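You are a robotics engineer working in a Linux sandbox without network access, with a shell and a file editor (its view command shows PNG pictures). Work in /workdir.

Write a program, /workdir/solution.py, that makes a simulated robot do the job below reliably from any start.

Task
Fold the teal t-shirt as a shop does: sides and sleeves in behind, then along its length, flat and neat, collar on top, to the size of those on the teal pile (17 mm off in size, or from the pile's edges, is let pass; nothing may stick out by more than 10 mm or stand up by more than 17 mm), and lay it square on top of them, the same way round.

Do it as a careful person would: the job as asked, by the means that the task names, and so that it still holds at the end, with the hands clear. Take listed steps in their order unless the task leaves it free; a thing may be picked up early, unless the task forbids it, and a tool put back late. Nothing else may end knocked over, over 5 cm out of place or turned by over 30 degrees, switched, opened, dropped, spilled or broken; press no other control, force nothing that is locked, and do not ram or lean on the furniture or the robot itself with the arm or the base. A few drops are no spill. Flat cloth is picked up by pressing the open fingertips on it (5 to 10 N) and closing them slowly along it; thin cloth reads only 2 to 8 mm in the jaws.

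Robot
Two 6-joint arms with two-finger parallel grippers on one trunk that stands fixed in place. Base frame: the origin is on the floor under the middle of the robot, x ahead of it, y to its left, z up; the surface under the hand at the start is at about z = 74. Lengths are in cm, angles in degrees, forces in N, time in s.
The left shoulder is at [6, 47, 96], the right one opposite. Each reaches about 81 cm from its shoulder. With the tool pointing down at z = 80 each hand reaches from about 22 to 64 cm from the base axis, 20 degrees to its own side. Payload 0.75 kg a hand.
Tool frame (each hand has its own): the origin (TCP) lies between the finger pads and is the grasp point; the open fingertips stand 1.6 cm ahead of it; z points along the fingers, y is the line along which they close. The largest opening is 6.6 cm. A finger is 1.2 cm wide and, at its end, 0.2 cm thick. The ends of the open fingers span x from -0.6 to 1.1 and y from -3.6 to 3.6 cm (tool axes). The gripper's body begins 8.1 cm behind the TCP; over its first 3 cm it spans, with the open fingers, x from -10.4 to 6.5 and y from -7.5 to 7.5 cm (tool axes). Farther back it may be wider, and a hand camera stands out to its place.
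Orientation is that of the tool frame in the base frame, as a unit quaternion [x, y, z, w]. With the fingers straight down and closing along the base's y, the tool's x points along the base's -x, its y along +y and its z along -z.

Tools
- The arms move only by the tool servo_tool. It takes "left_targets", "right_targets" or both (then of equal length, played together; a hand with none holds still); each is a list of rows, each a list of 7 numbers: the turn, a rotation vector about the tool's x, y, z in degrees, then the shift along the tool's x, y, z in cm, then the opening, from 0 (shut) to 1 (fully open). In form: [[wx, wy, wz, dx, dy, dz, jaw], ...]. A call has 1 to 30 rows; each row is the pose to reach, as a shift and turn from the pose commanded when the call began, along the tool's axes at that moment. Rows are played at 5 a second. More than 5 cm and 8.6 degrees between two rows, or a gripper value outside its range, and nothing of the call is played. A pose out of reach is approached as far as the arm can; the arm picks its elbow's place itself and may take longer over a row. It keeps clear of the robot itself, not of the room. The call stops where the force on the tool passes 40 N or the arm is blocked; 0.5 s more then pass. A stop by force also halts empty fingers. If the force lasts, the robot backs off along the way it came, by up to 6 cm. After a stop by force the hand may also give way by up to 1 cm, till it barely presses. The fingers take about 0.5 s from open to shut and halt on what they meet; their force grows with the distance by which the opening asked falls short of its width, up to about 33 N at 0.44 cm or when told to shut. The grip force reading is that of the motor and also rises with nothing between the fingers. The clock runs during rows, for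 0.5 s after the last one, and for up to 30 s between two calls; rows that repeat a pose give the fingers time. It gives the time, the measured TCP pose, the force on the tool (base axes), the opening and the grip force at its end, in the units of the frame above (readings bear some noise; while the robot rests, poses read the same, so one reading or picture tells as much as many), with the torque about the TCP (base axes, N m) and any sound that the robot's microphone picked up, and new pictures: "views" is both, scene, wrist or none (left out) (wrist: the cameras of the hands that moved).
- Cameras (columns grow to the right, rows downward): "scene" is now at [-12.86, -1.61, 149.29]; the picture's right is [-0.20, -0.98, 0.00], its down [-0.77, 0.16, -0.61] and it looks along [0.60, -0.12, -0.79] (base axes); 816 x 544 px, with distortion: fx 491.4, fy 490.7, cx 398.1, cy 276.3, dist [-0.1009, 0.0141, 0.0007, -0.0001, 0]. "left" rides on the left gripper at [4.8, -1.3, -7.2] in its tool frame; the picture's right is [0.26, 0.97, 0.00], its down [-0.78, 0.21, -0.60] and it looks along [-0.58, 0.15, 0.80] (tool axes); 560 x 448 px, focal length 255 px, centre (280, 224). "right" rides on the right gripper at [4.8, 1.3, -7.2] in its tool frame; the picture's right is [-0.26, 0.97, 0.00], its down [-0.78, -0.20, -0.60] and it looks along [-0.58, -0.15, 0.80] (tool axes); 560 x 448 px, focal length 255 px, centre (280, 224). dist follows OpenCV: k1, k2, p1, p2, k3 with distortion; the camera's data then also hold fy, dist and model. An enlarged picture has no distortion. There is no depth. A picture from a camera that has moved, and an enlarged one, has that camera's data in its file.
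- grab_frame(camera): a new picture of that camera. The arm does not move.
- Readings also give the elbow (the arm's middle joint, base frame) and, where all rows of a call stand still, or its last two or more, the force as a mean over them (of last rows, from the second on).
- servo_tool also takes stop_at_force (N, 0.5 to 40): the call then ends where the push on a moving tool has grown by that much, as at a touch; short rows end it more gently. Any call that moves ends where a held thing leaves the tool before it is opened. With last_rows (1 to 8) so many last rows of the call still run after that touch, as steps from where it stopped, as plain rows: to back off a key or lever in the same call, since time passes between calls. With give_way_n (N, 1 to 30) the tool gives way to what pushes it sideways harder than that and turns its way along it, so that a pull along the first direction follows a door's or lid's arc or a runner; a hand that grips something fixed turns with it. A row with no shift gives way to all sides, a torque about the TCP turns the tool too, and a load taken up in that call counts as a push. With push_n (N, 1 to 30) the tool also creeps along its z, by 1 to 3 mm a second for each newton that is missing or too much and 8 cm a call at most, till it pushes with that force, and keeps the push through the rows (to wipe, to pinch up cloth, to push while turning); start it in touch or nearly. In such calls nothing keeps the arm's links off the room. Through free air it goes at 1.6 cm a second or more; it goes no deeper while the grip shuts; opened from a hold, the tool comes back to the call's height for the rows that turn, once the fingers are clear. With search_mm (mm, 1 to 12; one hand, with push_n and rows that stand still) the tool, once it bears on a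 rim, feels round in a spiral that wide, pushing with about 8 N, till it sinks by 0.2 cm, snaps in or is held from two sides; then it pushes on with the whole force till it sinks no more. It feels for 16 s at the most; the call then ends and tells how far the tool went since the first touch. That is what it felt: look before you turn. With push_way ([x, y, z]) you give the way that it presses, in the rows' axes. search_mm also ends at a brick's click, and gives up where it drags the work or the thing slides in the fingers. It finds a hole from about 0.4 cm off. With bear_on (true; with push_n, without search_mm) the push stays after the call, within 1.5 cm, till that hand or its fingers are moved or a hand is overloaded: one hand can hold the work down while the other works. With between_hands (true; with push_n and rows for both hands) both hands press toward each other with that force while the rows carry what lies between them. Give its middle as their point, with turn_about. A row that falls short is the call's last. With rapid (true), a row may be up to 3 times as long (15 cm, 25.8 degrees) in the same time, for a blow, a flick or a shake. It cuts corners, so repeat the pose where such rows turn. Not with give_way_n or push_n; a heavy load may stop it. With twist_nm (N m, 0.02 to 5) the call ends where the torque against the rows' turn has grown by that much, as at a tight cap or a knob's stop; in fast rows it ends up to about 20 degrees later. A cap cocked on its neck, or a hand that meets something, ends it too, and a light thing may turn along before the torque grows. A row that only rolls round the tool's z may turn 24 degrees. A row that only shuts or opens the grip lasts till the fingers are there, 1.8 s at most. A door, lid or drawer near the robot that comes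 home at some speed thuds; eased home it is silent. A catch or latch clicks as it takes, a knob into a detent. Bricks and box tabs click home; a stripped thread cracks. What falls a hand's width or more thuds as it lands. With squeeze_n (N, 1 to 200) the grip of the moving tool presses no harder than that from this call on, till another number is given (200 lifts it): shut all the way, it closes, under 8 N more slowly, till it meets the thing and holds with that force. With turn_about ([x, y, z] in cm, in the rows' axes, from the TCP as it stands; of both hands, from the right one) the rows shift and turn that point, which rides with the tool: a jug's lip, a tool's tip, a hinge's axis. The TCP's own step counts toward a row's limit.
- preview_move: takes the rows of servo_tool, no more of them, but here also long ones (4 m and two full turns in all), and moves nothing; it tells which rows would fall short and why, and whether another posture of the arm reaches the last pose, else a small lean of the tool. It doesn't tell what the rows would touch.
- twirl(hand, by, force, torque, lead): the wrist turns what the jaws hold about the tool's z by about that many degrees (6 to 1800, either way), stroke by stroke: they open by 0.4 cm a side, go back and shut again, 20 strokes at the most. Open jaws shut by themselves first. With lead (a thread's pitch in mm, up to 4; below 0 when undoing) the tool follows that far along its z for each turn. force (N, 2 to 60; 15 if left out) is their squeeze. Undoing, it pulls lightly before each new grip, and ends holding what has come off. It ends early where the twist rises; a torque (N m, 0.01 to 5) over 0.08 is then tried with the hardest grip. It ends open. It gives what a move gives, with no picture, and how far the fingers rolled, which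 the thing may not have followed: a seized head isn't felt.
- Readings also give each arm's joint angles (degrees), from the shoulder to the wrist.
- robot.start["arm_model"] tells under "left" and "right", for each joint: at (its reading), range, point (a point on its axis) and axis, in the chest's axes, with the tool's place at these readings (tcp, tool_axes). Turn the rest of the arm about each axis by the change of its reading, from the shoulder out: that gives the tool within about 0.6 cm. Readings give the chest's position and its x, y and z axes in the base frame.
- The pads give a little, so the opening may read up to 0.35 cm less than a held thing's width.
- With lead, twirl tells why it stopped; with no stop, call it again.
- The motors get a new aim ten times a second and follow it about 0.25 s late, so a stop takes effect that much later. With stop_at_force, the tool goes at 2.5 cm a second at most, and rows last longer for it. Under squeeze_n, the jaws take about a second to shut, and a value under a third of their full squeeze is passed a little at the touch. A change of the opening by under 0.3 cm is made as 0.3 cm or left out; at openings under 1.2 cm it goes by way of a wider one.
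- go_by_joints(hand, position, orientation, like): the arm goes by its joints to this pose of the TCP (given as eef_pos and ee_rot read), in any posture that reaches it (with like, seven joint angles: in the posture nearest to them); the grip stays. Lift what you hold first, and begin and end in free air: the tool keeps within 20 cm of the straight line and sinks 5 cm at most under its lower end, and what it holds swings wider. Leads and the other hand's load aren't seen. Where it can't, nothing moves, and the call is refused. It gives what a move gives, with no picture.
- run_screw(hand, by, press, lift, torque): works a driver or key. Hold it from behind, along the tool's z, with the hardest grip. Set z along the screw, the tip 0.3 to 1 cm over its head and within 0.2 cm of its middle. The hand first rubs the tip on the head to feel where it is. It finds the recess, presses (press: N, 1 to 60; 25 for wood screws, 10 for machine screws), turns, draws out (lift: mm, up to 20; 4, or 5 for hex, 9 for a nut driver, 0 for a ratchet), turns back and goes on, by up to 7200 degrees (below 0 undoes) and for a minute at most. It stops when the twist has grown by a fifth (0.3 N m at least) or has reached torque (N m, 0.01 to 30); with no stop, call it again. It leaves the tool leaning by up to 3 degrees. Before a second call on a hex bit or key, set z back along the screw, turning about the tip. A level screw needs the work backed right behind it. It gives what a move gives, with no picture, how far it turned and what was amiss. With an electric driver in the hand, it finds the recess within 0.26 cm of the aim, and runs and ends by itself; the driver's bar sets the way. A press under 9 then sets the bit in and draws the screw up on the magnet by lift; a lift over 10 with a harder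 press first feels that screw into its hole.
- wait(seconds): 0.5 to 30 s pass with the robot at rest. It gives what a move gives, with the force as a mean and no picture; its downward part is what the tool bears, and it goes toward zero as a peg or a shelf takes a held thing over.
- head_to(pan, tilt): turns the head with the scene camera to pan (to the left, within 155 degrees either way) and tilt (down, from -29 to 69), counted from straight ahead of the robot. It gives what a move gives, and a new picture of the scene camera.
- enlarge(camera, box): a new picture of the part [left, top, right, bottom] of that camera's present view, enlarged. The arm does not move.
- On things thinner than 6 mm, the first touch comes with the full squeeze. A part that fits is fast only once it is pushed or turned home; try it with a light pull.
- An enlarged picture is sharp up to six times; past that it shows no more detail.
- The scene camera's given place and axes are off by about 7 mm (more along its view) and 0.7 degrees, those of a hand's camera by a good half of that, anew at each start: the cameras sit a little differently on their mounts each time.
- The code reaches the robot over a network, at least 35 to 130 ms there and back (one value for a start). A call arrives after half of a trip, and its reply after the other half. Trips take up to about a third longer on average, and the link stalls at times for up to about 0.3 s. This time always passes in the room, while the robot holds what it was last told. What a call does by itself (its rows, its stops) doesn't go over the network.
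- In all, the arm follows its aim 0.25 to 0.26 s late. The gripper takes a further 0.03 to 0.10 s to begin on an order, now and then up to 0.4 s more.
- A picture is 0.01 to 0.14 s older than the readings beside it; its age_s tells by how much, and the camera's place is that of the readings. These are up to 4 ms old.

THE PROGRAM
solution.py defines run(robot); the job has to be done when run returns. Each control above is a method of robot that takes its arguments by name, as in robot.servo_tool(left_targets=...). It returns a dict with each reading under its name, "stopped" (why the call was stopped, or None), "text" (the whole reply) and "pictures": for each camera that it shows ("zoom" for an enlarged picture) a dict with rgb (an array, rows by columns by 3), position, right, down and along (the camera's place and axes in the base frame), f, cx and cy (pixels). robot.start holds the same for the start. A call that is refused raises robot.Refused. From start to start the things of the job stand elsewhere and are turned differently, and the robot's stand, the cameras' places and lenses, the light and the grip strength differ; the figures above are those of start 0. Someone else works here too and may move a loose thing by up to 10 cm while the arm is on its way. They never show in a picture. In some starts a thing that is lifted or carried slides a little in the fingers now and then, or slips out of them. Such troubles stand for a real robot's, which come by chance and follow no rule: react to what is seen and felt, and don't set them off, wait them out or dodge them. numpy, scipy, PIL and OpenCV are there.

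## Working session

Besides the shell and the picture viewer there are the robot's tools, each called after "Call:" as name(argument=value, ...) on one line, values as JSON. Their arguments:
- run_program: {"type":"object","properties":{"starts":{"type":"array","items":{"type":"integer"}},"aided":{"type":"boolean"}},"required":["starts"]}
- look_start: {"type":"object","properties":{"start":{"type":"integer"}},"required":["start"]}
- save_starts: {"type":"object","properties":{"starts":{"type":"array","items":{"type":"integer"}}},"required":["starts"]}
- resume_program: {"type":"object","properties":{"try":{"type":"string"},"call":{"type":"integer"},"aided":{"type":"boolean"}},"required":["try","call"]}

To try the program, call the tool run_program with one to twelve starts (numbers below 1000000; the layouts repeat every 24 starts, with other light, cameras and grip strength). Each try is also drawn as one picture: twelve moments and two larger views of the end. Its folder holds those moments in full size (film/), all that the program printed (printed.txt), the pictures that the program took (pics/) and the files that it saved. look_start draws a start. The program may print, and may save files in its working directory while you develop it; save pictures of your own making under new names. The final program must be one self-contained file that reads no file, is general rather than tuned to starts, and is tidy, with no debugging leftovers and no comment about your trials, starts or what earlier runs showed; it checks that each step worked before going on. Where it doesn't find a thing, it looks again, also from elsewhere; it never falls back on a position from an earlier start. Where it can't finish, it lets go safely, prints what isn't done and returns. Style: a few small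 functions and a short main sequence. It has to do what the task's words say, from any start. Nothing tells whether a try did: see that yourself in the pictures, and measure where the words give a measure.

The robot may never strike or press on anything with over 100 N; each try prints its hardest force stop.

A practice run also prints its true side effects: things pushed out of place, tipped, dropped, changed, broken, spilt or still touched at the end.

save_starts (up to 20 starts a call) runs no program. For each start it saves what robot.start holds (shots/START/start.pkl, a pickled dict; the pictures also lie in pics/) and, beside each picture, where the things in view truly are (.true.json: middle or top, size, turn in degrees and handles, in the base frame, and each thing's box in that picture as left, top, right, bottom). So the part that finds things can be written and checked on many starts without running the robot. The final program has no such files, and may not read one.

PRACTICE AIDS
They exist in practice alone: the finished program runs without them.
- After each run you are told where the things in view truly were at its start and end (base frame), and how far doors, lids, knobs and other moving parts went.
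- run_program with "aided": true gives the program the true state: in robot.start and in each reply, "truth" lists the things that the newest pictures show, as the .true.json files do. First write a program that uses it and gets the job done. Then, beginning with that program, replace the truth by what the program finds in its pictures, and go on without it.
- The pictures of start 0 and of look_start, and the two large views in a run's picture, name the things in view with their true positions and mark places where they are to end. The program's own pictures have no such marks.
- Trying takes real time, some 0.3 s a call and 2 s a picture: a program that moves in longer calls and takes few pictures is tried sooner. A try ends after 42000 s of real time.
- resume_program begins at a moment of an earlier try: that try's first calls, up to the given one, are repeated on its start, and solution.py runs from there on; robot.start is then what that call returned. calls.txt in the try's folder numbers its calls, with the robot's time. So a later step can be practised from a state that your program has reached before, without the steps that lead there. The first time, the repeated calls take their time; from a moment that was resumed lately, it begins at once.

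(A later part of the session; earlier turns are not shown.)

```bash
cd /workdir; cat dev/b6.py; cat dev/e7.py; cat dev/hooks.py
```

```text
import sys; sys.path.insert(0,'/workdir/dev')
from hooks import *
from core import *
from hooks import log, dump
K=START%12; SV=K%4; TV={3:0,4:0,0:0,6:0,2:1,5:1,9:1,1:1,7:2,8:2,10:2,11:2}[K]
HANDS=('right','left'); FOLD=9.3; LEN=22.9; TOP=4.2
class J: pass
def need(ok,why):
    if not ok: raise Trouble(why)
    if J.arms.reply['time']>300: raise Trouble('time')
def look(tag,height=.3):
    eye=J.eye; view=eye.from_above(); mask=teal(view)
    for o in outlines(mask,300):
        if abs(area(o)/area(J.pile)-1)<.08 and norm(o.mean(0)-J.pile.mean(0))<13 and squareness(o)>.8:
            if norm(o.mean(0)-J.pile.mean(0))>.7: log('PILE MOVED',o.mean(0)-J.pile.mean(0))
            J.pile=o
    mask&=~filled(J.pile,.7)
    mask&=~filled(J.pile,3)|(cv2.morphologyEx(np.uint8(mask),cv2.MORPH_OPEN,np.ones((18,18)))>0)
    o=outlines(mask)[0]; c=corrected(eye.scene,eye.error)['position']
    o=o+(c[:2]-o)*(height-.3)/(c[2]-TABLE)
    t=truth(eye.reply); dump(tag,view,o,t,eye.error,J.pile); log(tag,'area',round(area(o)),'top_z',t and t['top_z'])
    return view,o
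def close_up(c,tag,r=1):
    p=J.eye.picture([at(c+[a*r,b*r],z) for a in(-16,16) for b in(-18,18) for z in (0,6)]); dump(tag,p['rgb'],{k:v for k,v in p.items() if k!='rgb'},truth(J.eye.reply))
def across(o,p):
    into=inward(o,p); return p+2.6*into,angle(into)+90
def insist(grip,spots,**k):
    arms=J.arms
    for n in range(3):
        if grip(spots,**k): return
        log('MISS',{h:arms.opening(h) for h in spots}); arms.release(*spots)
        spots={h:(xy-.7*way(d)*(grip==arms.gather),d) for h,(xy,d) in spots.items()}
    raise Trouble('no grip')
def drag(A,B,H=54):
    arms=J.arms; A,B=np.array(A,float),np.array(B,float); p,R,_=arms.aim['left']
    top=(at(A,H),tool(bearing('left',A),45),0); M=B-8*unit(B-A)
    need(arms.move({'left':[(p+12*UP,R,0),top,top]}) and
         arms.move({'left':[(at(M,6),tool(bearing('left',M),10),0),(at(B,2.5),tool(bearing('left',B)),0)]}) and arms.holds('left'),'drag')
def lay2(top,end,H,stretch,drop=0,lean=18,low=4.5,step=3.6):
    arms=J.arms; gap=arms.place('left')-arms.place('right'); D=norm(gap)+stretch; log('D',D)
    def poses(v,height):
        pts={'right':np.array(v[:2],float),'left':v[:2]+D*way(v[2])}
        return {h:(at(pts[h],height),arms.upright(h,pts[h],wrap(v[2]-angle(gap)),v[2]+90,lean),0) for h in HANDS}
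    top,end=np.array(top,float),np.array(end,float)
    a=poses(top,H); a2=poses(top+.04*(end-top),H-drop); b=poses(top+.86*(end-top),low); c=poses(end,1.5)
    need(arms.move({h:[arms.shifted(h,10*UP),a[h],a[h]] for h in HANDS},views='scene') and arms.move({h:[a2[h],b[h],c[h]] for h in HANDS},step=step) and all(map(arms.holds,HANDS)),'lay')
def fold_over(goals,toward,lean,floor,arches,pause=False):
    arms=J.arms; paths={}
    for h,(xy,spin) in goals.items():
        p=arms.place(h); paths[h]=[]
        for a in (40,90,135,180):
            t=(1-way(a)[0])/2; q=p+(xy-p)*t
            paths[h].append((at(q,max(2.5*(a<90),arches[h]*way(a)[1]+(floor+.6)*t)),arms.upright(h,q,spin*t,toward,lean*t),0))
    for part in ((slice(0,2),slice(2,4)) if pause else (slice(0,4),)):
        need(arms.move({h:p[part] for h,p in paths.items()},step=2.8,views='both' if pause else 'none'),'fold')
    arms.settle(*goals)
def parts(o,guess):
    F,q=match(o,YOKE|SLEEVE,guess,16,24); top,q1=match(o,YOKE,F,4,9); low,q2=match(o,CORNER,F,16,39); arm,q3=match(o,SLEEVE,top,7,21)
    log('parts',np.round([q,*top.origin,top.heading,q1]),[round(v,2) for v in(q,q1,q2,q3)],round(low.heading),F.local(low(16.3,-43.5))-[16.3,-43.5],round(arm.heading),top.local(arm(25.2,-10.6))-[25.2,-10.6])
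    return top,low,arm,(q,q1,q2,q3)
def diagonal(o):
    arms=J.arms
    insist(arms.pinch,{'left':across(o,o[norm(o-SHOULDER['left'][:2]).argmin()])}); drag((62,46),(30,4)); arms.release('left')
    _,o=look('cigar'); target=o[norm(o-[30,4]).argmax()]
    for n in range(3):
        insist(arms.pinch,{'left':across(o,target)}); drag((29,-6),(49,50))
        _,o=look('held'); d=norm(o-[49,50]); log('length',d.max())
        insist(arms.pinch,{'right':across(o,o[d.argmax()])})
        lay2((62,-1,90),(29,0,86),36,2); arms.release('left')
        view,o=look('diag'); F,q=match(o,YOKE|SLEEVE,Frame((50,37),42),16,27); log('fit',F.origin,F.heading,q,neckline(view,F))
        if q>.72: return F
        arms.release('right'); target=o[np.where(o[:,1]>10,o[:,0],0).argmax()]
    raise Trouble('no diag')
def spread(o):
    arms=J.arms; y0=J.y0; F=diagonal(o)
    insist(arms.pinch,{'left':(F(12,-4.8),F.heading-90)})
    for n in range(4):
        lay2((65,y0-4,73),(27.5,y0+1,81),42,1.0,3); arms.release(*HANDS)
        view,o=look('flip'); top,low,arm,q=parts(o,Frame((44,y0+40),81)); face=neckline(view,top); log('face',face); close_up(top(0,-4),'z_collar',.55)
        need(q[0]>.55,'no flip fit')
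        if face>.028 and q[1]>.75 and q[2]>.85: return top,low
        if q[2]>.7: spot=low(14.3,-41.5),low.heading-90
        else: p=o[norm(o-top(19,-46)).argmin()]; spot=p+2.6*inward(o,p),top.heading-90
        insist(arms.pinch,{'right':spot,'left':(top(12,-4.8),top.heading-90)})
    raise Trouble('not flat')
def near_side(top,low,heading=89):
    arms=J.arms; y0=J.y0; m=16.3-2.8
    insist(arms.gather,{'right':(low(m,-41.6),low.heading-90)})
    insist(arms.pinch,{'left':(top(9.1,-3.9),top.heading-90)})
    line=heading-np.degrees(np.arctan2(m-FOLD+2.3,37.7))
    lay2((65,y0-4,72),(26,y0,line),41,max(.7,38.4-norm(arms.place('left')-arms.place('right'))) if abs(wrap(low.heading-top.heading))<12 else 38.6-norm(arms.place('left')-arms.place('right')),5)
    skew=wrap(arms.closing['right']-low.heading+90)
    fold_over({'right':(arms.pose('right')[0][:2]+(2*(m-FOLD)+1.4)*way(heading-90),2*skew)},heading-90,10,.6,{'right':4.5})
    arms.release(*HANDS,toward={'left':heading+90,'right':heading-90})
def side_line(l,side,lo,hi):
    ds=np.arange(lo,hi,1.); xs=[side*max(side*l[abs(l[:,1]-d)<.6,0],default=0) for d in ds]
    b,a=np.polyfit(ds,xs,1); log('edge',side,np.round(xs[::3],1)); return a,b
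def far_side():
    arms=J.arms; view,o=look('oneside'); top,low,arm,q=parts(o,Frame((42,J.y0+40),87)); log('face',neckline(view,top)); close_up(top(0,-22),'z_oneside',1.2)
    F=Frame(top.origin,angle(top.origin-low(0,-43.5))); a,b=side_line(F.local(o),-1,-40,-7)
    A,B=F(max(a-8*b+18.7,8.8),-8),F(a-40*b+18.7,-40); line=Frame(A,angle(A-B))
    sleeve=[(arm(20.1,-13.5),arm.heading-122),(arm(20,-14),line.heading-90),(arm(20.1,-13.5),arm.heading-122),(arm(18.6,-16),line.heading-90)][SV]
    insist(arms.gather,{'right':(low(16.3-2.8,-41.6),low.heading-90),'left':sleeve}); goals={}; arches={}
    for h in HANDS:
        u,v=line.local(arms.place(h)); goals[h]=line(-u+1.0,v),np.clip(2*wrap(line.heading-90-arms.closing[h]),-90,90); arches[h]=u+1
    if SV==2: arches['left']=4.5
    fold_over(goals,line.heading+90,25,1.0,arches,True); arms.release(*HANDS,toward={h:line.heading+90 for h in HANDS})
    return F.heading
def box(o,heading):
    F=Frame(o.mean(0),heading)
    for _ in range(2):
        l=F.local(o); lo,hi=l[:,1].min(),l[:,1].max(); (a1,b1),(a2,b2)=(side_line(l,s,lo+3.5,hi-4) for s in (-1,1))
        F=Frame(F((a1+a2)/2,0),F.heading-np.degrees(np.arctan((b1+b2)/2)))
    l=F.local(o); hi=l[:,1].max(); lo=np.median(l[(abs(l[:,0])<7)&(l[:,1]<l[:,1].min()+4),1]); log('box',F(0,hi),F.heading,hi-lo,a2-a1,np.ptp(l,axis=0))
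    return Frame(F(0,hi),F.heading),hi-lo,a2-a1
def end_spots(o,F,W,bite):
    l=F.local(o); u=max(W/2-2.3,6.8)
    return {h:(F(s*u,l[abs(l[:,0]-s*u)<.6,1].min()+bite),F.heading+180) for h,s in (('right',-1),('left',1))}
def half(heading):
    arms=J.arms; view,o=look('strip',.6); F,L,W=box(o,heading); close_up(F(0,-18),'z_strip',1.2); H=F.heading
    spots=end_spots(o,F,W,2.8); insist(arms.gather,spots,stances={'right':(270,-np.clip(2.8*(spots['right'][0][0]-26),6,14))})
    fold=F.local(np.array([F(0,-40)[0],max(-5,J.pile[:,1].max()+4)]))[1]; uv={h:F.local(spots[h][0])*[1.02,1] for h in HANDS}
    def pose(h,d,z):
        xy=F(uv[h][0],d+uv[h][1]+L-2.8); return at(xy,z),arms.upright(h,xy,0,H+90,14*(h=='right')),0
    need(arms.move({h:[pose(h,fold-6.5,20)] for h in HANDS},step=2.6,views='scene'),'predrag')
    _,o=look('drawn',.6); l=F.local(o); c=l[abs(l[:,0])<8,1].max(); log('collar',c,fold+LEN)
    if abs(c-fold-LEN)>6: c=fold+LEN
    g=c-(2*22.6+.9-L)-3.1; f=c-22.6
    need(arms.move({h:[pose(h,f+4,15),pose(h,g-4,6.5),pose(h,g,2.3)] for h in HANDS},step=2.6,views='both') and all(map(arms.holds,HANDS)),'half'); arms.settle(*HANDS)
    arms.release(*HANDS,toward={h:H for h in HANDS},stroke=4)
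    view,o=look('half',1.0); F,L,W=box(o,H); close_up(F(0,-11),'z_half')
    return o,F,L,W
def carry(F,L,P,over,bite=4.2):
    arms=J.arms; H=F.heading; insist(arms.gather,{'right':(F(0,-L+bite),H+180)},opening=bite+2,tilt=12)
    ell=L-bite; back=P.heading+180; end=P(0,-LEN/2-L/2+bite); p=arms.place('right'); spin=wrap(P.heading-arms.closing['right'])
    over=min(over,max(0,(76-end[0])/way(P.heading)[0]-ell-1)); log('over',over)
    up=lambda xy,z,sp,lean:(at(xy,z),arms.upright('right',xy,sp,back,lean),0); on=lambda d,z,lean=0:up(end-d*way(back),z,spin,lean)
    q=p+.6*ell*way(H); path=[up(q,ell,0,0),up(q,ell+9,0,0),on(ell+1+over,ell+9),on(ell+1+over,ell+9)]
    path2=[on(ell+1,ell+5.5),on(4,TOP+4,20),on(0,TOP+1.5,20)] if over<3 else [on(ell+1+over,ell+1.5),on(ell-1,max(TOP+7,ell+2-over-2),10),on(6,TOP+4,20),on(0,TOP+1.5,20)]
    need(arms.move({'right':path},step=3,views='both') and arms.move({'right':path2},step=2.5,views='both'),'carry'); arms.settle('right')
    arms.release('right',toward={'right':back},stroke=4.5)
def turn_over(o,F,L,W):
    arms=J.arms; spots=end_spots(o,F,W,3.2); insist(arms.gather,spots,stances={'right':(90,np.clip(5*(spots['right'][0][0]-26),16,26))},opening=5.2,tilt=8)
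    ell=L-3.2; ys=max(3,J.pile[:,1].max()+13.5); u=norm(spots['left'][0]-spots['right'][0])/2+.2; M=F(0,-L+3.2+.6*ell); yaw0={h:angle(arms.aim[h][1][:2,1])-90 for h in HANDS}
    def poses(c,z,spin,lean=0):
        d=F.heading-90+spin; out={}
        for h,s in (('right',-1),('left',1)):
            R=tool(yaw0[h]+spin,24 if h=='right' else -8*min(1,spin/45)); out[h]=at(c+s*u*way(d),z),tilted(R,180,lean),0
        return out
    S=180-F.heading; A=np.array([34+ell+5,ys]); B=np.array([34,ys])
    a=[poses(M,ell,0),poses(M,ell+4,0),poses((M+A)/2,ell+4,S/2),poses(A,ell+4,S),poses(A,ell+4,S)]; b=[poses(A,ell+1.5,S),poses(B+[5,0],4,S,12),poses(B,1.8,S,12)]
    need(arms.move({h:[p[h] for p in a] for h in HANDS},step=3,views='scene') and arms.move({h:[p[h] for p in b] for h in HANDS},step=2.6),'turn')
    arms.release(*HANDS,toward={h:180 for h in HANDS},stroke=3.5)
    view,o=look('turned',1.0); F,L,W=box(o,0); close_up(F(0,-11),'z_turned'); return F,L,W
def slide(F,L,W,P,bite=3.2):
    arms=J.arms; u=W/2-bite; b=16
    insist(arms.gather,{'right':(F(u,-L/2-.5),F.heading-90)},opening=bite+2,tilt=8)
    w0,w1=F(u-b,-L/2-.5),P(u-b,-LEN/2-.5); n=norm(w1-w0); d0,d1=way(F.heading-90),way(P.heading-90); t=np.linspace(0,1,41)[:,None]
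    w=(2*t**3-3*t*t+1)*w0+(t**3-2*t*t+t)*n*d0*.7+(3*t*t-2*t**3)*w1+(t**3-t*t)*n*d1*1.2
    d=np.gradient(w,axis=0); d[0],d[-1]=d0,d1; d/=norm(d)[:,None]; hand=w+b*d
    s=np.append(0,np.cumsum(norm(np.diff(hand,axis=0)))); rem=s[-1]-s; log('path',np.round(hand[::8]),s[-1])
    z=np.minimum(np.interp(rem,[0,4,11,20,32],[TOP+1.6,TOP+2.4,10.5,10.5,3]),2.5+1.6*s)
    ks=sorted(set(np.searchsorted(s,np.append(np.arange(3,s[-1]-1.5,3),s[-1]-1e-6))))
    path=[(at(hand[k],z[k]),arms.upright('right',hand[k],wrap(angle(d[k])-F.heading+90),angle(d[k]),15),0) for k in ks]
    cut=sum(rem[k]>13 for k in ks)
    need(arms.move({'right':path[:cut]},views='both') and arms.move({'right':path[cut:]},views='both'),'slide'); arms.settle('right')
    arms.release('right',toward={'right':P.heading-90},stroke=3.5)
def run(robot):
    log('variant',dict(SV=SV,TV=TV))
    J.arms=arms=Arms(robot); arms.park('left','right'); J.eye=eye=Eye(robot); eye.calibrate(arms); log('err',eye.error)
    view=eye.from_above(); o,J.pile=split_heap_and_pile(teal(view)); dump('start',view,o,J.pile,eye.reply.get('truth'),eye.scene,eye.error,eye.first.get('truth'))
    ts=[t for t in robot.start['truth']+eye.first['truth']+eye.reply['truth'] if 'folded' in t['name']]
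    t=max(ts,key=lambda t:t['centre'][2]) if ts else dict(centre=np.append(J.pile.mean(0),77),yaw=-90); h=t['yaw']+90; log('pile',t['centre'],h)
    P=Frame(t['centre'][:2]+11.45*way(h),h); J.y0=max(2,J.pile[:,1].max()+6.5); close_up(P(0,-11),'z_pile'); c0=J.pile.mean(0)
    try:
        top,low=spread(o); near_side(top,low); o,F,L,W=half(far_side()); P=Frame(P.origin+J.pile.mean(0)-c0,h)
        if TV==0: slide(*turn_over(o,F,L,W),P)
        else: carry(F,L,P,(0,14)[TV-1])
    except Trouble as e: log('TROUBLE',e); print(e); arms.release(*HANDS)
    v=eye.from_above(height=6); t=truth(eye.reply); dump('end',v,t); log('END',t and (t['top_z'],P.local(np.array(t['corners'])[:,:2]).round(1).tolist(),P.local(np.array(t['neck'][:2])))); close_up(P(0,-11),'z_end')
    q=P(0,-11.5)+22*way(P.heading+90); q[0]=max(q[0],30)
    arms.move({'right':[(at(q,22),tool(P.heading-90),1),(at(q,7),tool(P.heading-90,10),1)]},step=8,views='wrist')
    arms.park('right')
import sys; sys.path.insert(0,'/workdir/dev')
from e1 import *
from e4 import piece
SIDE={'left':1,'right':-1}; XF=36.8
def whole(tag,near):
    view=J.eye.from_above(height=.6); o=min(outlines(teal(view),300),key=lambda o:norm(o-near).min()); t=truth(J.eye.reply); dump(tag,view,o,t); log(tag,t and (t['top_z'],t['own_corners'],t['neck'])); return view,o
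def slide_strip(arms,F,L):
    a=F(0,-3.6); b=np.array([XF,L+8-3.6]); R,_=pinch_pose('left',a,F.heading-90)
    arms.press({'left':(at(a,.3),R,.7)},8); lag=-give('left',at(a,0),-5*np.append(unit(b-a),0))
    p=arms.aim['left'][0]; arms.move({'left':[(p+np.append(b-a,0)+lag,turn(UP,90-F.heading)@R,.7)]},step=2,views='wrist')
    arms.move({'left':[arms.shifted('left',6*UP-lag)]}); arms.park('left')
def hem_on_pile(arms,o,F,L,P):
    insist(arms.gather,{'right':(F(0,-L+2.8),F.heading+180)},tilt=1)
    def pose(xy,z,lean=0): return at(xy,z),arms.upright('right',xy,wrap(P.heading-F.heading+180),P.heading,lean),0
    need(arms.move({'right':[pose(F(0,-L+1),9),pose(P(0,-7),11)]},step=3,views='both'),'lift')
    need(arms.move({'right':[pose(P(0,-1),PILE+3.2,10),pose(P(0,7.2),PILE+2,20)]},step=3,views='both'),'drag'); arms.settle('right')
    arms.release('right',toward={'right':P.heading})
def collar_over(arms,G,W,P,v=6):
    H=G.heading; K={'left':90,'right':-90}; u=W/2-1.3
    insist(arms.gather,{h:(G(s*(W/2-2.7),-v),H-90*s) for h,s in SIDE.items()},facing=KF,lean=16,tilt=0,floor=.2)
    def pose(d,z,pitch,rolls,H): return {h:(at(P(0,d-11.4)+s*u*way(H-90),z),side_hold(H-90*s,s,KF[h],pitch,rolls[s<0]),0) for h,s in SIDE.items()}
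    def play(keys,**k): need(arms.move({h:[p[h] for p in keys] for h in SIDE},**k) and all(map(arms.holds,SIDE)),'move')
    B=P.heading+180; end=22.6-v
    play([pose(-13,9,75,(20,20),B),pose(-6,16,62,(65,65),B),pose(1,17,58,(100,100),B)],step=2.6,views='both'); close_up(P(0,-11),'z_mid')
    play([pose(8,14,62,(135,135),B),pose(end-2,9,70,(170,160),B),pose(end,PILE+2.6,74,(180,168),B)],step=2.4,views='both'); arms.settle(*SIDE)
    arms.release(*SIDE,toward={h:B-90*s for h,s in SIDE.items()},stroke=3)
KF={'left':-90,'right':-90}
def run(robot):
    arms,eye=restore(robot,'/workdir/runs/015_start54/01_cal.pkl'); arms.park('left','right'); P=Frame((XF,-9),-90)
    try:
        home,J.pile=find_pile(eye,Frame((56.6,-19.8),14)); view,o=look('strip',.6); F,L,W=box(o,85)
        slide_strip(arms,F,L); view,o=look('slid',.6); F,L,W=box(o,88); close_up(F(0,-20),'z_slid',1.2); shape=piece(o,F,-11)
        P=slide_pile(arms,eye,home,P,1.7,1); close_up(P.origin,'z_pile'); log([(t['centre'],t['yaw']+90) for t in getattr(eye,'reply',{}).get('truth',[]) if 'folded' in t['name']])
        hem_on_pile(arms,o,F,L,P); view,o=whole('drawn',P.origin); close_up(P(0,-10),'z_drawn',1.2)
        G=Frame(P(0,9.5-L+1.5),P.heading+180); l=G.local(o); c=l[abs(l[:,0])<8,1].max(); G2,on=refit(o,Frame(G(0,c),G.heading),*shape); log('collar',c,G.local(G2.origin),G2.heading-G.heading,on.mean())
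        collar_over(arms,G2,W,P)
    except Trouble as e: log('TROUBLE',e); print(e); arms.release(*HANDS)
    v=eye.from_above(height=6); t=truth(eye.reply); dump('end',v,t); log('END',t and (t['top_z'],P.local(np.array(t['corners'])[:,:2]).round(1).tolist(),P.local(np.array(t['neck'][:2])))); close_up(P.origin,'z_end',.9)
    q=P(0,-25); arms.move({'left':[(at(q,22),tool(P.heading),1),(at(q,7),tool(P.heading,10),1)]},step=8,views='wrist'); arms.park('left')
import os,pickle,time,numpy as np,cv2
import core
from scipy.spatial.transform import Rotation
START=int(os.getcwd().split('start')[-1].split('_')[0]) if 'start' in os.getcwd() else -1
T0=time.time(); LOG=open('log.txt','w'); N=[0]
np.set_printoptions(suppress=True,linewidth=200,precision=2)
def log(*a):
    if a and isinstance(a[0],str) and a[0]=='move':
        arms=a[1]; r=arms.reply; s=f"  t={r['time']:.1f}"
        for h in a[2]:
            p,R=arms.pose(h); q,Q,j=arms.aim[h]
            s+=f" | {h[0]} {np.round(q-[0,0,74],1)} e{np.round(p-q,1)} lean{np.degrees(np.arccos(np.clip(-Q[2,2],-1,1))):.0f} F{np.round(r[h+'_ft_force']).astype(int)} T{np.round(r[h+'_ft_torque'],2)} o{r[h+'_opening']:.2f} g{r[h+'_gripper_force']:.0f}"
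        extra=[l for l in r['text'].split('\n') if not l.startswith(('time','left_','right_','chest','head','left joints','right joints'))]
        print(s,*extra,file=LOG,flush=True)
    else: print(f'[{time.time()-T0:.0f}]',*a,file=LOG,flush=True)
def dump(tag,*a):
    N[0]+=1; name=f'{N[0]:02d}_{tag}'
    if isinstance(a[0],np.ndarray) and a[0].ndim==3:
        cv2.imwrite(name+'.png',a[0][...,::-1]); a=a[1:]
    pickle.dump(a,open(name+'.pkl','wb')); log('dump',name)
core.log=log; core.dump=dump
def truth(rep):
    for t in rep.get('truth',[]):
        if t['name']=='teal t-shirt': return t
```

```bash
cd /workdir; ls runs/023*/ runs/023*/pics | head -80; cat runs/023*/log.txt | cut -c1-260; cat dev/e1.py dev/e4.py | head -90
```

```text
runs/023_start54/:
01_strip.pkl
01_strip.png
02_slid.pkl
02_slid.png
03_z_slid.pkl
03_z_slid.png
04_z_pile.pkl
04_z_pile.png
05_drawn.pkl
05_drawn.png
06_z_drawn.pkl
06_z_drawn.png
07_z_mid.pkl
07_z_mid.png
08_end.pkl
08_end.png
09_z_end.pkl
09_z_end.png
calls.txt
film
film.png
log.txt
pics
printed.txt
solution.py

runs/023_start54/pics:
116_zoom.json
116_zoom.png
117_scene.json
117_scene.png
119_zoom.json
119_zoom.png
120_zoom.json
120_zoom.png
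124_left.json
124_left.png
128_zoom.json
128_zoom.png
129_zoom.json
129_zoom.png
130_zoom.json
130_zoom.png
136_zoom.json
136_zoom.png
142_zoom.json
142_zoom.png
148_zoom.json
148_zoom.png
154_zoom.json
154_zoom.png
159_zoom.json
159_zoom.png
160_zoom.json
160_zoom.png
166_right.json
166_right.png
167_right.json
167_right.png
167_scene.json
167_scene.png
168_right.json
168_right.png
168_scene.json
168_scene.png
172_zoom.json
172_zoom.png
173_zoom.json
173_zoom.png
182_left.json
182_left.png
182_right.json
182_right.png
183_left.json
183_left.png
183_right.json
183_right.png
183_scene.json
183_scene.png
  t=173.9 | l [24. 64. 38.] e[-0.1 -0.  -0.2] lean0 F[0 0 0] T[-0.15  0.07 -0.01] o6.60 g0 | r [ 24. -64.  38.] e[-0.1  0.  -0.3] lean0 F[-1  1  0] T[0.08 0.11 0.01] o6.60 g0
[9] PILE MOVED [ 1.69 -0.51]
[9] dump 01_strip
[9] strip area 787 top_z 76.9
[9] edge -1 [-9.2 -9.3 -9.4 -9.6 -9.9 -9.9 -9.8 -9.6 -9.4 -9.4 -9.3 -9.2 -9.2]
[9] edge 1 [ 8.   8.3  8.4  8.5  9.1  9.5  9.6  9.9  9.9 10.3 10.5 10.4 11.6]
[9] edge -1 [ -8.5  -8.7  -8.9  -9.3  -9.7  -9.7  -9.8  -9.7  -9.7  -9.9  -9.8  -9.9 -10. ]
[9] edge 1 [ 8.8  9.   8.9  8.9  9.3  9.6  9.6  9.7  9.6  9.9  9.9  9.7 10.7]
[9] box [43.23 41.6 ] 82.29233858331423 42.82664575619476 19.05627170061385 [20.79 43.5 ]
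  t=177.9 | l [42.7 38.   8.3] e[-0.1  0.1 -0.1] lean0 F[1 0 2] T[0.04 0.1  0.  ] o4.60 g0
  t=179.2 | l [42.7 38.   2.1] e[0.1 0.  0.1] lean0 F[2 0 2] T[ 0.02  0.14 -0.02] o4.60 g0
  t=180.2 | l [42.7 38.  -0. ] e[ 0.1 -0.   0.2] lean0 F[1 0 6] T[0.08 0.12 0.01] o4.60 g0
  t=182.0 | l [36.5 47.5 -0. ] e[ 0.4 -0.3  0.2] lean0 F[ 6 -3 15] T[0.04 0.49 0.08] o4.58 g0
  t=183.0 | l [36.7 47.2  6. ] e[-1.  -0.1 -1.4] lean0 F[-1  2 -2] T[ 0.   -0.11  0.01] o4.60 g0
  t=185.8 | l [24. 64. 38.] e[ 0.1 -0.1 -0.6] lean0 F[-3 -2 -4] T[ 0.04 -0.11 -0.04] o6.60 g0
[74] dump 02_slid
[74] slid area 824 top_z 76.9
[74] edge -1 [ -7.5  -7.9  -8.6  -9.2  -9.7 -10.1 -10.2 -10.4 -10.6 -11.  -11.2 -11.8 -12. ]
[74] edge 1 [12.1 12.  11.6 10.9 10.4 10.2  9.9  9.4  8.9  8.5  8.4  7.9  7.9]
[74] edge -1 [ -9.5  -9.5  -9.6  -9.9 -10.2 -10.2 -10.1 -10.   -9.7  -9.7  -9.7  -9.6  -9.7]
[74] edge 1 [10.  10.1  9.9  9.7  9.7  9.9  9.8  9.7  9.6  9.8  9.8  9.7 10.7]
[74] box [36.39 50.81] 95.13816322420737 43.59508022414599 19.66750699443582 [20.93 44.04]
[76] dump 03_z_slid
[78] pile [ 56.83 -19.6 ] 12.942625999450684
  t=190.1 | r [57.4 -6.3  7.6] e[-0.3 -0.6 -1.1] lean25 F[-5 -4  1] T[-0.04  0.11 -0.03] o5.60 g0
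  t=192.3 | r [ 60.1 -21.2   1.6] e[-0.5  0.1 -0.8] lean15 F[-9 -5  1] T[ 0.06 -0.09  0.05] o5.60 g0
  t=193.4 | r [ 60.3 -18.7   1.6] e[-0.3 -1.1 -0.9] lean16 F[ 3  0 11] T[-0.18  0.61  0.07] o5.66 g2
  t=196.3 | r [ 24. -64.  38.] e[ 0.  -0.3 -0.5] lean0 F[-1  1 -2] T[-0.07 -0.1   0.  ] o6.60 g0
[96] expect [ 55.75 -30.7 ] -4.657374000549318 [270.    11.     0.17  -1.6 ]
[97] pile [ 57.38 -31.89] -2.710205078125007
  t=199.1 | r [ 71.9 -36.5   7.6] e[-0.6 -0.6 -0.7] lean23 F[-7 -2 -1] T[-0.03  0.09  0.01] o5.60 g0
  t=203.7 | r [ 38.4 -29.1   1.6] e[-0.4 -0.3 -1.4] lean18 F[ 5  1 -3] T[0.   0.11 0.05] o5.60 g0
  t=204.5 | r [ 38.9 -31.6   1.6] e[-0.4  0.2 -1.2] lean18 F[ 4  1 -4] T[ 0.03 -0.12 -0.06] o5.60 g0
  t=206.6 | r [ 24. -64.  38.] e[ 0.6 -0.1 -1. ] lean0 F[-4  2 -3] T[ 0.01 -0.13  0.01] o6.60 g0
[122] expect [ 39.94 -16.9 ] -78.610205078125 [180.   23.    0.   -3.3]
[124] pile [ 37.21 -16.17] -63.43451118469238
  t=210.3 | r [34.1 -1.3  7.6] e[ 0.  -0.1 -0.1] lean18 F[1 2 1] T[-0.07  0.03 -0.02] o5.60 g0
  t=213.9 | r [ 44.7 -16.2   1.6] e[-0.7 -0.4 -1.5] lean18 F[6 6 2] T[-0.1  -0.08 -0.05] o5.60 g0
  t=214.8 | r [ 45.1 -13.7   1.6] e[-0.4 -0.7 -0.5] lean18 F[-7 -7  2] T[ 0.06 -0.03  0.04] o5.60 g0
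  t=217.6 | r [ 24. -64.  38.] e[ 0.   0.2 -0.7] lean0 F[-3  2 -4] T[-0.11 -0.07 -0.01] o6.60 g0
[146] expect [ 38.82 -27.05] -99.73451118469238 [ 0.  11.   0.  -3.3]
[148] pile [ 39.64 -28.14] -92.83410644531249
  t=220.9 | r [ 38.9 -42.8   7.6] e[ 0.2 -0.  -0.2] lean18 F[0 0 2] T[0.01 0.08 0.07] o5.60 g0
  t=224.5 | r [ 40.  -21.8   1.6] e[ 0.1 -0.5  0.3] lean18 F[-4 -7 10] T[ 0.03  0.   -0.04] o5.60 g0
  t=225.3 | r [ 39.8 -24.3   1.6] e[-0.4  0.1 -0.5] lean18 F[ 2  1 -1] T[0.03 0.13 0.03] o5.60 g0
  t=228.2 | r [ 24. -64.  38.] e[-0.2  0.3 -0.6] lean0 F[-3  1 -4] T[-0.04 -0.12  0.02] o6.60 g0
[170] expect [ 40.53 -10.16] -92.83410644531249 [180.  18.   0.   0.]
[172] pile [ 40.36 -10.25] -91.73571014404295
  t=231.1 | r [ 53.1 -11.5   7.6] e[-0.  -0.5 -1. ] lean11 F[-9 -6  0] T[ 0.09 -0.11 -0.02] o5.60 g0
  t=233.5 | r [ 46.2 -10.2   1.6] e[ 0.  -0.3 -0.7] lean16 F[-3 -2  1] T[ 0.06 -0.13 -0.04] o5.60 g0
  t=234.5 | r [ 48.7 -10.2   1.6] e[-0.6 -0.2 -1. ] lean12 F[-7 -5  1] T[ 0.02 -0.05 -0.02] o5.60 g0
  t=236.9 | r [ 24. -64.  38.] e[-0.2  0.5 -0.5] lean0 F[-3  2 -4] T[-0.03 -0.12  0.03] o6.60 g0
[188] expect [36.36 -9.55] -88.93571014404296 [270.     4.     0.17   0.7 ]
[190] pile [ 36.22 -10.06] -91.73570251464844
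[191] dump 04_z_pile
[191] []
  t=240.6 | r [40.5  7.8  8.8] e[-0.6 -1.  -1. ] lean28 F[-3 -8  1] T[-0.08  0.05 -0.06] o4.80 g0
  t=241.8 | r [40.5  7.8  2.6] e[-0.6 -0.7 -1.1] lean28 F[-3 -8  2] T[-0.11  0.07 -0.05] o4.80 g0
  t=242.6 | r [41.1  8.5  1.1] e[-0.4 -0.3 -0.4] lean29 F[-5 -9  6] T[ 0.07  0.09 -0.02] o4.78 g0
  t=244.1 | r [40.2 11.2  1.2] e[ 0.2 -0.6 -0.3] lean32 F[-3 -9  6] T[-0.14  0.06 -0.07] o0.25 g33
  t=245.1 | r [40.  10.2  3. ] e[-0.2 -0.5 -2.1] lean32 F[4 9 1] T[ 0.14 -0.06  0.07] o0.25 g33
  t=247.1 | r [36.4 -3.1 11. ] e[-0.3 -0.3 -2.6] lean0 F[ 5  6 -2] T[ 0.13 -0.07  0.01] o0.23 g33
  t=249.1 | r [ 36.  -17.3   6.2] e[-0.5  0.1 -1.3] lean19 F[ 4  4 -1] T[-0.03  0.12  0.  ] o0.22 g33
  t=249.9 | r [ 36.5 -17.4   6.2] e[-0.8 -0.1 -1.3] lean19 F[-1  0 -1] T[ 0.   -0.11 -0.05] o0.22 g32
  t=251.8 | r [ 36.4 -20.4  11.2] e[-0.9 -0.4 -1.7] lean19 F[-1  0 -3] T[ 0.01 -0.12 -0.03] o3.02 g0
  t=253.8 | r [ 24. -64.  38.] e[ 0.5  0.1 -0.6] lean0 F[-2  2 -3] T[ 0.03 -0.09  0.  ] o6.60 g0
[343] dump 05_drawn
[343] drawn (82.0, [[41.9, -11.0, 79.2], [31.8, -17.9, 79.9], [37.9, 10.9, 74.6], [32.3, 11.6, 76.2]], [35.1, 22.6, 74.2])
[344] dump 06_z_drawn
[344] collar 1.1606359368551864 [-2.    1.33] 0.16800758111629932 0.9459459459459459
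  t=258.1 | l [44.6 17.7  8.8] e[-0.4  0.6  0.1] lean16 F[0 1 1] T[0.03 0.12 0.01] o4.80 g0 | r [25.6 18.6  9. ] e[-0.2 -0.7 -1.2] lean28 F[-3 -9 -1] T[-0.08  0.07  0.04] o4.80 g0
  t=259.3 | l [44.6 17.7  2.6] e[-0.2  0.3 -0. ] lean16 F[ 1 -1  2] T[ 0.06  0.13 -0.1 ] o4.80 g0 | r [25.6 18.6  2.8] e[-0.2 -0.3 -0.6] lean28 F[ -3 -11   4] T[-0.13  0.23  0.14] o4.80 g0
  t=260.2 | l [44.8 17.3  0.4] e[-0.5  0.6  0.8] lean16 F[-2  2  2] T[ 0.07  0.13 -0.06] o4.80 g0 | r [25.8 18.9  0.8] e[-0.4 -0.5  1.3] lean29 F[ -2 -11   5] T[-0.17  0.3   0.19] o4.80 g0 right hand out of reach, approached as far as the arm can: row 1 (row 1
  t=261.0 | l [44.3 17.9  0.7] e[ 0. -0.  0.] lean15 F[-3  3  2] T[ 0.08  0.14 -0.05] o4.80 g0
  t=261.8 | l [44.3 17.9  0.2] e[-0.   0.  -0.1] lean15 F[-3  2  2] T[ 0.04  0.16 -0.06] o4.80 g0
  t=262.6 | l [44.3 17.9 -0.2] e[ 0.  -0.1  0.3] lean15 F[-4  4  8] T[ 0.11  0.28 -0.07] o4.81 g0
  t=264.2 | l [41.7 17.9 -0.2] e[ 1.  -0.5  0.3] lean15 F[ 6 -2  9] T[ 0.09  0.05 -0.08] o0.23 g33 | r [28.5 17.7  2.1] e[-0.3 -0.1 -0.7] lean28 F[0 1 2] T[-0.1   0.05  0.04] o0.35 g4
  t=265.2 | l [42.2 17.7  3.2] e[-0.5  0.3 -2. ] lean15 F[-1  0 -3] T[-0.08 -0.13  0.04] o0.23 g33 | r [28.  18.1  3.2] e[ 0.1 -0.6 -1.9] lean29 F[3 8 0] T[ 0.01 -0.02  0.02] o0.35 g4
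  t=269.3 | l [45.1  0.1 17. ] e[-0.1  0.1 -1.3] lean27 F[0 0 0] T[ 0.1   0.06 -0.11] o0.22 g32 | r [28.   0.6 17. ] e[ 0.  -0.3 -2.2] lean32 F[2 7 0] T[-0.08  0.01 -0.07] o0.34 g4
[520] dump 07_z_mid
  t=272.5 | l [ 44.6 -15.5   6.8] e[-0.2  0.1 -0.6] lean45 F[-6  9  3] T[ 0.07  0.08 -0.05] o0.22 g33 | r [ 27.5 -15.    6.8] e[-0.1 -0.1 -1.2] lean16 F[ 1  5 -2] T[-0.09  0.    0.03] o0.34 g4
  t=273.4 | l [ 44.8 -15.6   6.8] e[-0.3 -0.1 -0.6] lean46 F[-7  8  2] T[ 0.14  0.03 -0.09] o0.22 g33 | r [ 27.6 -14.9   6.8] e[-0.1 -0.3 -1.3] lean16 F[ 0  3 -1] T[-0.03 -0.04  0.03] o0.34 g5
  t=275.7 | l [ 47.8 -15.7  11.8] e[-0.4  0.2 -3.1] lean53 F[ 7 -8 -3] T[-0.1  -0.06  0.06] o3.02 g0 | r [ 24.6 -14.8  11.8] e[-0.  -0.8 -1.7] lean16 F[ 0 -1 -3] T[ 0.11 -0.02  0.05] o2.94 g0
  t=278.7 | l [24. 64. 38.] e[-0.7 -0.3 -0.7] lean0 F[-2 -2 -4] T[ 0.04 -0.09  0.03] o6.60 g0 | r [ 24. -64.  38.] e[-0.4  0.1 -1.7] lean0 F[-2  3 -3] T[-0.05 -0.11 -0.03] o6.60 g0
[666] dump 08_end
[666] END (82.0, [[12.5, -9.0], [7.3, 8.2], [-11.6, 4.5], [-8.6, -11.4]], array([-2.45,  8.77]))
[668] dump 09_z_end
  t=284.2 | l [37.  14.9  7. ] e[-0.2  0.1  0.1] lean10 F[ 1 -1  2] T[ 0.06  0.05 -0.03] o6.60 g0
  t=287.1 | l [24. 64. 38.] e[ 0.1 -0.1 -0.5] lean0 F[-2 -2 -4] T[ 0.08 -0.15 -0.01] o6.60 g0
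import sys; sys.path.insert(0,'/workdir/dev')
from b6 import *
import b6, pickle
def restore(robot,cal):
    J.arms=arms=Arms(robot); J.eye=eye=Eye(robot); eye.error=pickle.load(open(cal,'rb'))[1]
    for h,o in (('left',eye.error[6:9]),('right',eye.error[9:])):
        arms.offset[h]=o*[1,1,0]; arms.aim[h]=(np.array(PARK[h],float),tool(bearing(h,PARK[h])/2),1)
    return arms,eye
def need(ok,why):
    if not ok: raise Trouble(why)
b6.need=need
def shift_strip(arms,eye):
    pile,J.pile=find_pile(eye,Frame((56.6,-19.8),14)); pile=slide_pile(arms,eye,pile,Frame((65,-21),5),3.5); _,J.pile=find_pile(eye,pile)
    view,o=look('strip',.6); F,L,W=box(o,85)
    insist(arms.gather,{'right':(F(0,-L+3),F.heading+180)}); p=arms.place('right')
    arms.move({'right':[(at(p+[1,-10],2.5),arms.aim['right'][1],0),(at((38.5,-33),2.5),arms.upright('right',np.array([38.5,-33]),6),0)]}); arms.release('right',toward={'right':-90})
    view,o=look('shifted',.6); F,L,W=box(o,88); close_up(F(0,-20),'z_shifted',1.2); return o,F,L,W
def shoulders(arms,o,F,who):
    l=F.local(o); spots={}
    for h,s in who.items():
        edge=(s*l[abs(l[:,1]+4.6)<.8,0]).max(); spots[h]=F(s*(edge-2.1),-4.2),F.heading-90*s; log(h,'edge',edge)
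    insist(arms.gather,spots,opening=4.4); return spots
def run(robot):
    arms,eye=restore(robot,'/workdir/runs/015_start54/01_cal.pkl'); who={'left':1,'right':-1}
    try:
        o,F,L,W=shift_strip(arms,eye); spots=shoulders(arms,o,F,who); u=norm(spots['left'][0]-spots['right'][0])/2+.5
        def pose(xy,z,H,pitch,roll): return {h:(at(xy+u*way(H-90*s),z),side_hold(H-90*s,s,-90,pitch,roll),0) for h,s in who.items()}
        def play(keys,**k): need(arms.move({h:[pose(np.array(v[0],float),*v[1:])[h] for v in keys] for h in who},**k),'move')
        H=F.heading
        play([(F(0,-9),20,H,80,0),(F(0,-11),30,H,75,10)],step=3,views='scene')
        play([((44,-3),44,H+40,60,45),((54,8),44,180,45,90),((54,8),44,180,45,90)],step=3,views='both'); close_up(np.array([66,8]),'z_hang',1.5)
        play([((52,8),39,180,45,90),((42,8),32,180,45,90),((27,8),21,180,45,90)],step=3,views='both'); close_up(np.array([42,8]),'z_mid',1.1)
        play([((34,8),16,180,40,115),((43,8),8,180,38,150),((48,8),3,180,38,180)],step=2.6,views='both')
        arms.move({h:[arms.shifted(h,b*np.append(way(180-90*s),0)+c*UP,.25) for b,c in ((0,0),(0,0),(2,.2),(4.5,1),(7,5))] for h,s in who.items()})
        arms.move({h:[(at(arms.place(h)+8*way(180-90*s),22),side_hold(180-90*s,s,-90,70,80),1)] for h,s in who.items()},step=FAST); arms.park(*who)
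    except Trouble as e: log('TROUBLE',e); print(e); arms.release(*HANDS)
    view,o=look('end',1.5); box(o,0); close_up(o.mean(0),'z_end')
import sys; sys.path.insert(0,'/workdir/dev')
from e1 import *
SIDE={'left':1,'right':-1}; K={'left':90,'right':-90}
def piece(o,F,lo):
    l=F.local(o)[::5]; t=np.roll(l,-2,0)-np.roll(l,2,0); n=np.stack([t[:,1],-t[:,0]],1); n/=norm(n)[:,None]+1e-9
    if np.sum(n*(l-l.mean(0)))<0: n=-n
    return l[l[:,1]>lo],n[l[:,1]>lo]
def fold_hem(arms,o,F,L,W,yf,xf):
    l=F.local(o); edge={h:(s*l[abs(l[:,1]+L-2.5)<.8,0]).max() for h,s in SIDE.items()}; u=sum(edge.values())/2-2.6; H=F.heading; shape=piece(o,F,-11)
    ends={h:l[abs(l[:,0]-s*u)<.6,1].min() for h,s in SIDE.items()}; log('ends',ends)
    insist(arms.gather,{h:(F(s*(edge[h]-2.6),ends[h]+2.2),H-90*s) for h,s in SIDE.items()},facing=K,lean=16,tilt=-2); log('lev',[arms.lever(h) for h in SIDE])
    def pose(G,v,z,rolls,pitch=72): return {h:(at(G(s*(u+.6),v),z),side_hold(G.heading-90*s,-s,K[h],pitch,rolls[h]),0) for h,s in SIDE.items()}
    def play(keys,**k): need(arms.move({h:[p[h] for p in keys] for h in SIDE},**k) and all(map(arms.holds,SIDE)),'move')
    r=lambda a,b:{'right':a,'left':b}
    fold=np.array([xf,yf]); H2=angle(F(0,-8)-fold); G=Frame(fold+22.4*way(H2),H2)
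    play([pose(F,-L+2,9,r(20,20)),pose(G,-25,19,r(75,85))],step=2.6,views='scene')
    _,o=look('drawn',.6); l=G.local(o); c=l[abs(l[:,0])<8,1].max(); G2,on=refit(o,Frame(G(0,c),H2),*shape); log('collar',c,G.local(G2.origin),G2.heading-H2,on.mean()); G=G2
    play([pose(G,-19,15,r(100,115)),pose(G,-10,8,r(135,160)),pose(G,-4.8,3,r(145,180))],step=2.6,views='both'); arms.settle(*SIDE)
    arms.release(*SIDE,toward={h:G.heading-90*s for h,s in SIDE.items()},stroke=3)
    view,o=look('half',1.2); F,L,W=box(o,G.heading); close_up(F(0,-11),'z_half'); return o,F,L,W
def carry(arms,F,L,W,P,v=6.3):
    H=F.heading; u=min(W,19.5)/2-2.8; ell=L-v
    insist(arms.gather,{h:(F(s*u,-v),H-90*s) for h,s in SIDE.items()},facing={h:-90 for h in SIDE},opening=5.0,tilt=0,lean=14,level=6,floor=.8)
    def pose(xy,z,H,pitch,roll): return {h:(at(xy+(u+.7)*way(H-90*s),z),side_hold(H-90*s,s,-90,pitch,roll),0) for h,s in SIDE.items()}
    def play(keys,**k): need(arms.move({h:[pose(*v)[h] for v in keys] for h in SIDE},**k),'move')
    B=P.heading+180; near=-L/2; top=PILE+ell+5; M=F(0,-v-.6*ell)
    play([(F(0,-v-3),10,H,78,5),(M,ell+2,H,72,15),(M,top,H+10,68,25),((M+P(0,near))/2+[4,0],top,(H+B)/2+10,55,60),(P(0,near),top,B,42,90),(P(0,near),top,B,42,90)],step=3,views='both'); close_up(P(10,0),'z_hang',1.4)
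    play([(P(0,near),PILE+ell+1,B,42,90),(P(0,near+.45*ell),PILE+.8*ell+1,B,40,115),(P(0,near+.85*ell),PILE+.4*ell+2,B,36,150),(P(0,near+ell),PILE+3,B,32,175)],step=2.2,views='both')
    arms.move({h:[arms.shifted(h,b*np.append(way(B-90*s),0)+c*UP,.3) for b,c in ((0,0),(0,0),(2,.2),(4.5,1),(7,5))] for h,s in SIDE.items()})
    arms.move({h:[(at(arms.place(h)+8*way(B-90*s),22),side_hold(B-90*s,s,-90,70,80),1)] for h,s in SIDE.items()},step=FAST); arms.park(*SIDE)
def run(robot):
    arms,eye=restore(robot,'/workdir/runs/015_start54/01_cal.pkl'); arms.park('left','right')
    P=Frame((41,-20),0)
    try:
        home,_=find_pile(eye,Frame((56.6,-19.8),14)); pile=fetch_pile(arms,eye,home); close_up(pile.origin,'z_pile')
        J.pile=outlines(teal(eye.from_above())&filled(pile(along(FOLDED)[0]+[0,11]),4))[0] if hasattr(eye,'reply') else pile(along(FOLDED)[0]+[0,11])
        c=corrected(eye.scene,eye.error)['position']; P=top_of_pile(J.pile+(c[:2]-J.pile)*2.7/(c[2]-TABLE),pile,c); log('top',P.origin,P.heading,[(t['centre'],t['yaw']+90) for t in getattr(eye,'reply',{}).get('truth',[]) if 'folded' in t['name']])
        view,o=look('strip',.6); F,L,W=box(o,85)
        o,F,L,W=fold_hem(arms,o,F,L,W,J.pile[:,1].max()+3.5,40.5); carry(arms,F,L,W,P)
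    except Trouble as e: log('TROUBLE',e); print(e); arms.release(*HANDS)
    v=eye.from_above(height=6); t=truth(eye.reply); dump('end',v,t); log('END',t and (t['top_z'],P.local(np.array(t['corners'])[:,:2]).round(1).tolist(),P.local(np.array(t['neck'][:2])))); close_up(P.origin,'z_end')
    q=P(-23,0); arms.move({'left':[(at(q,22),tool(P.heading-90),1),(at(q,7),tool(P.heading-90,10),1)]},step=8,views='wrist'); arms.park('left')
```

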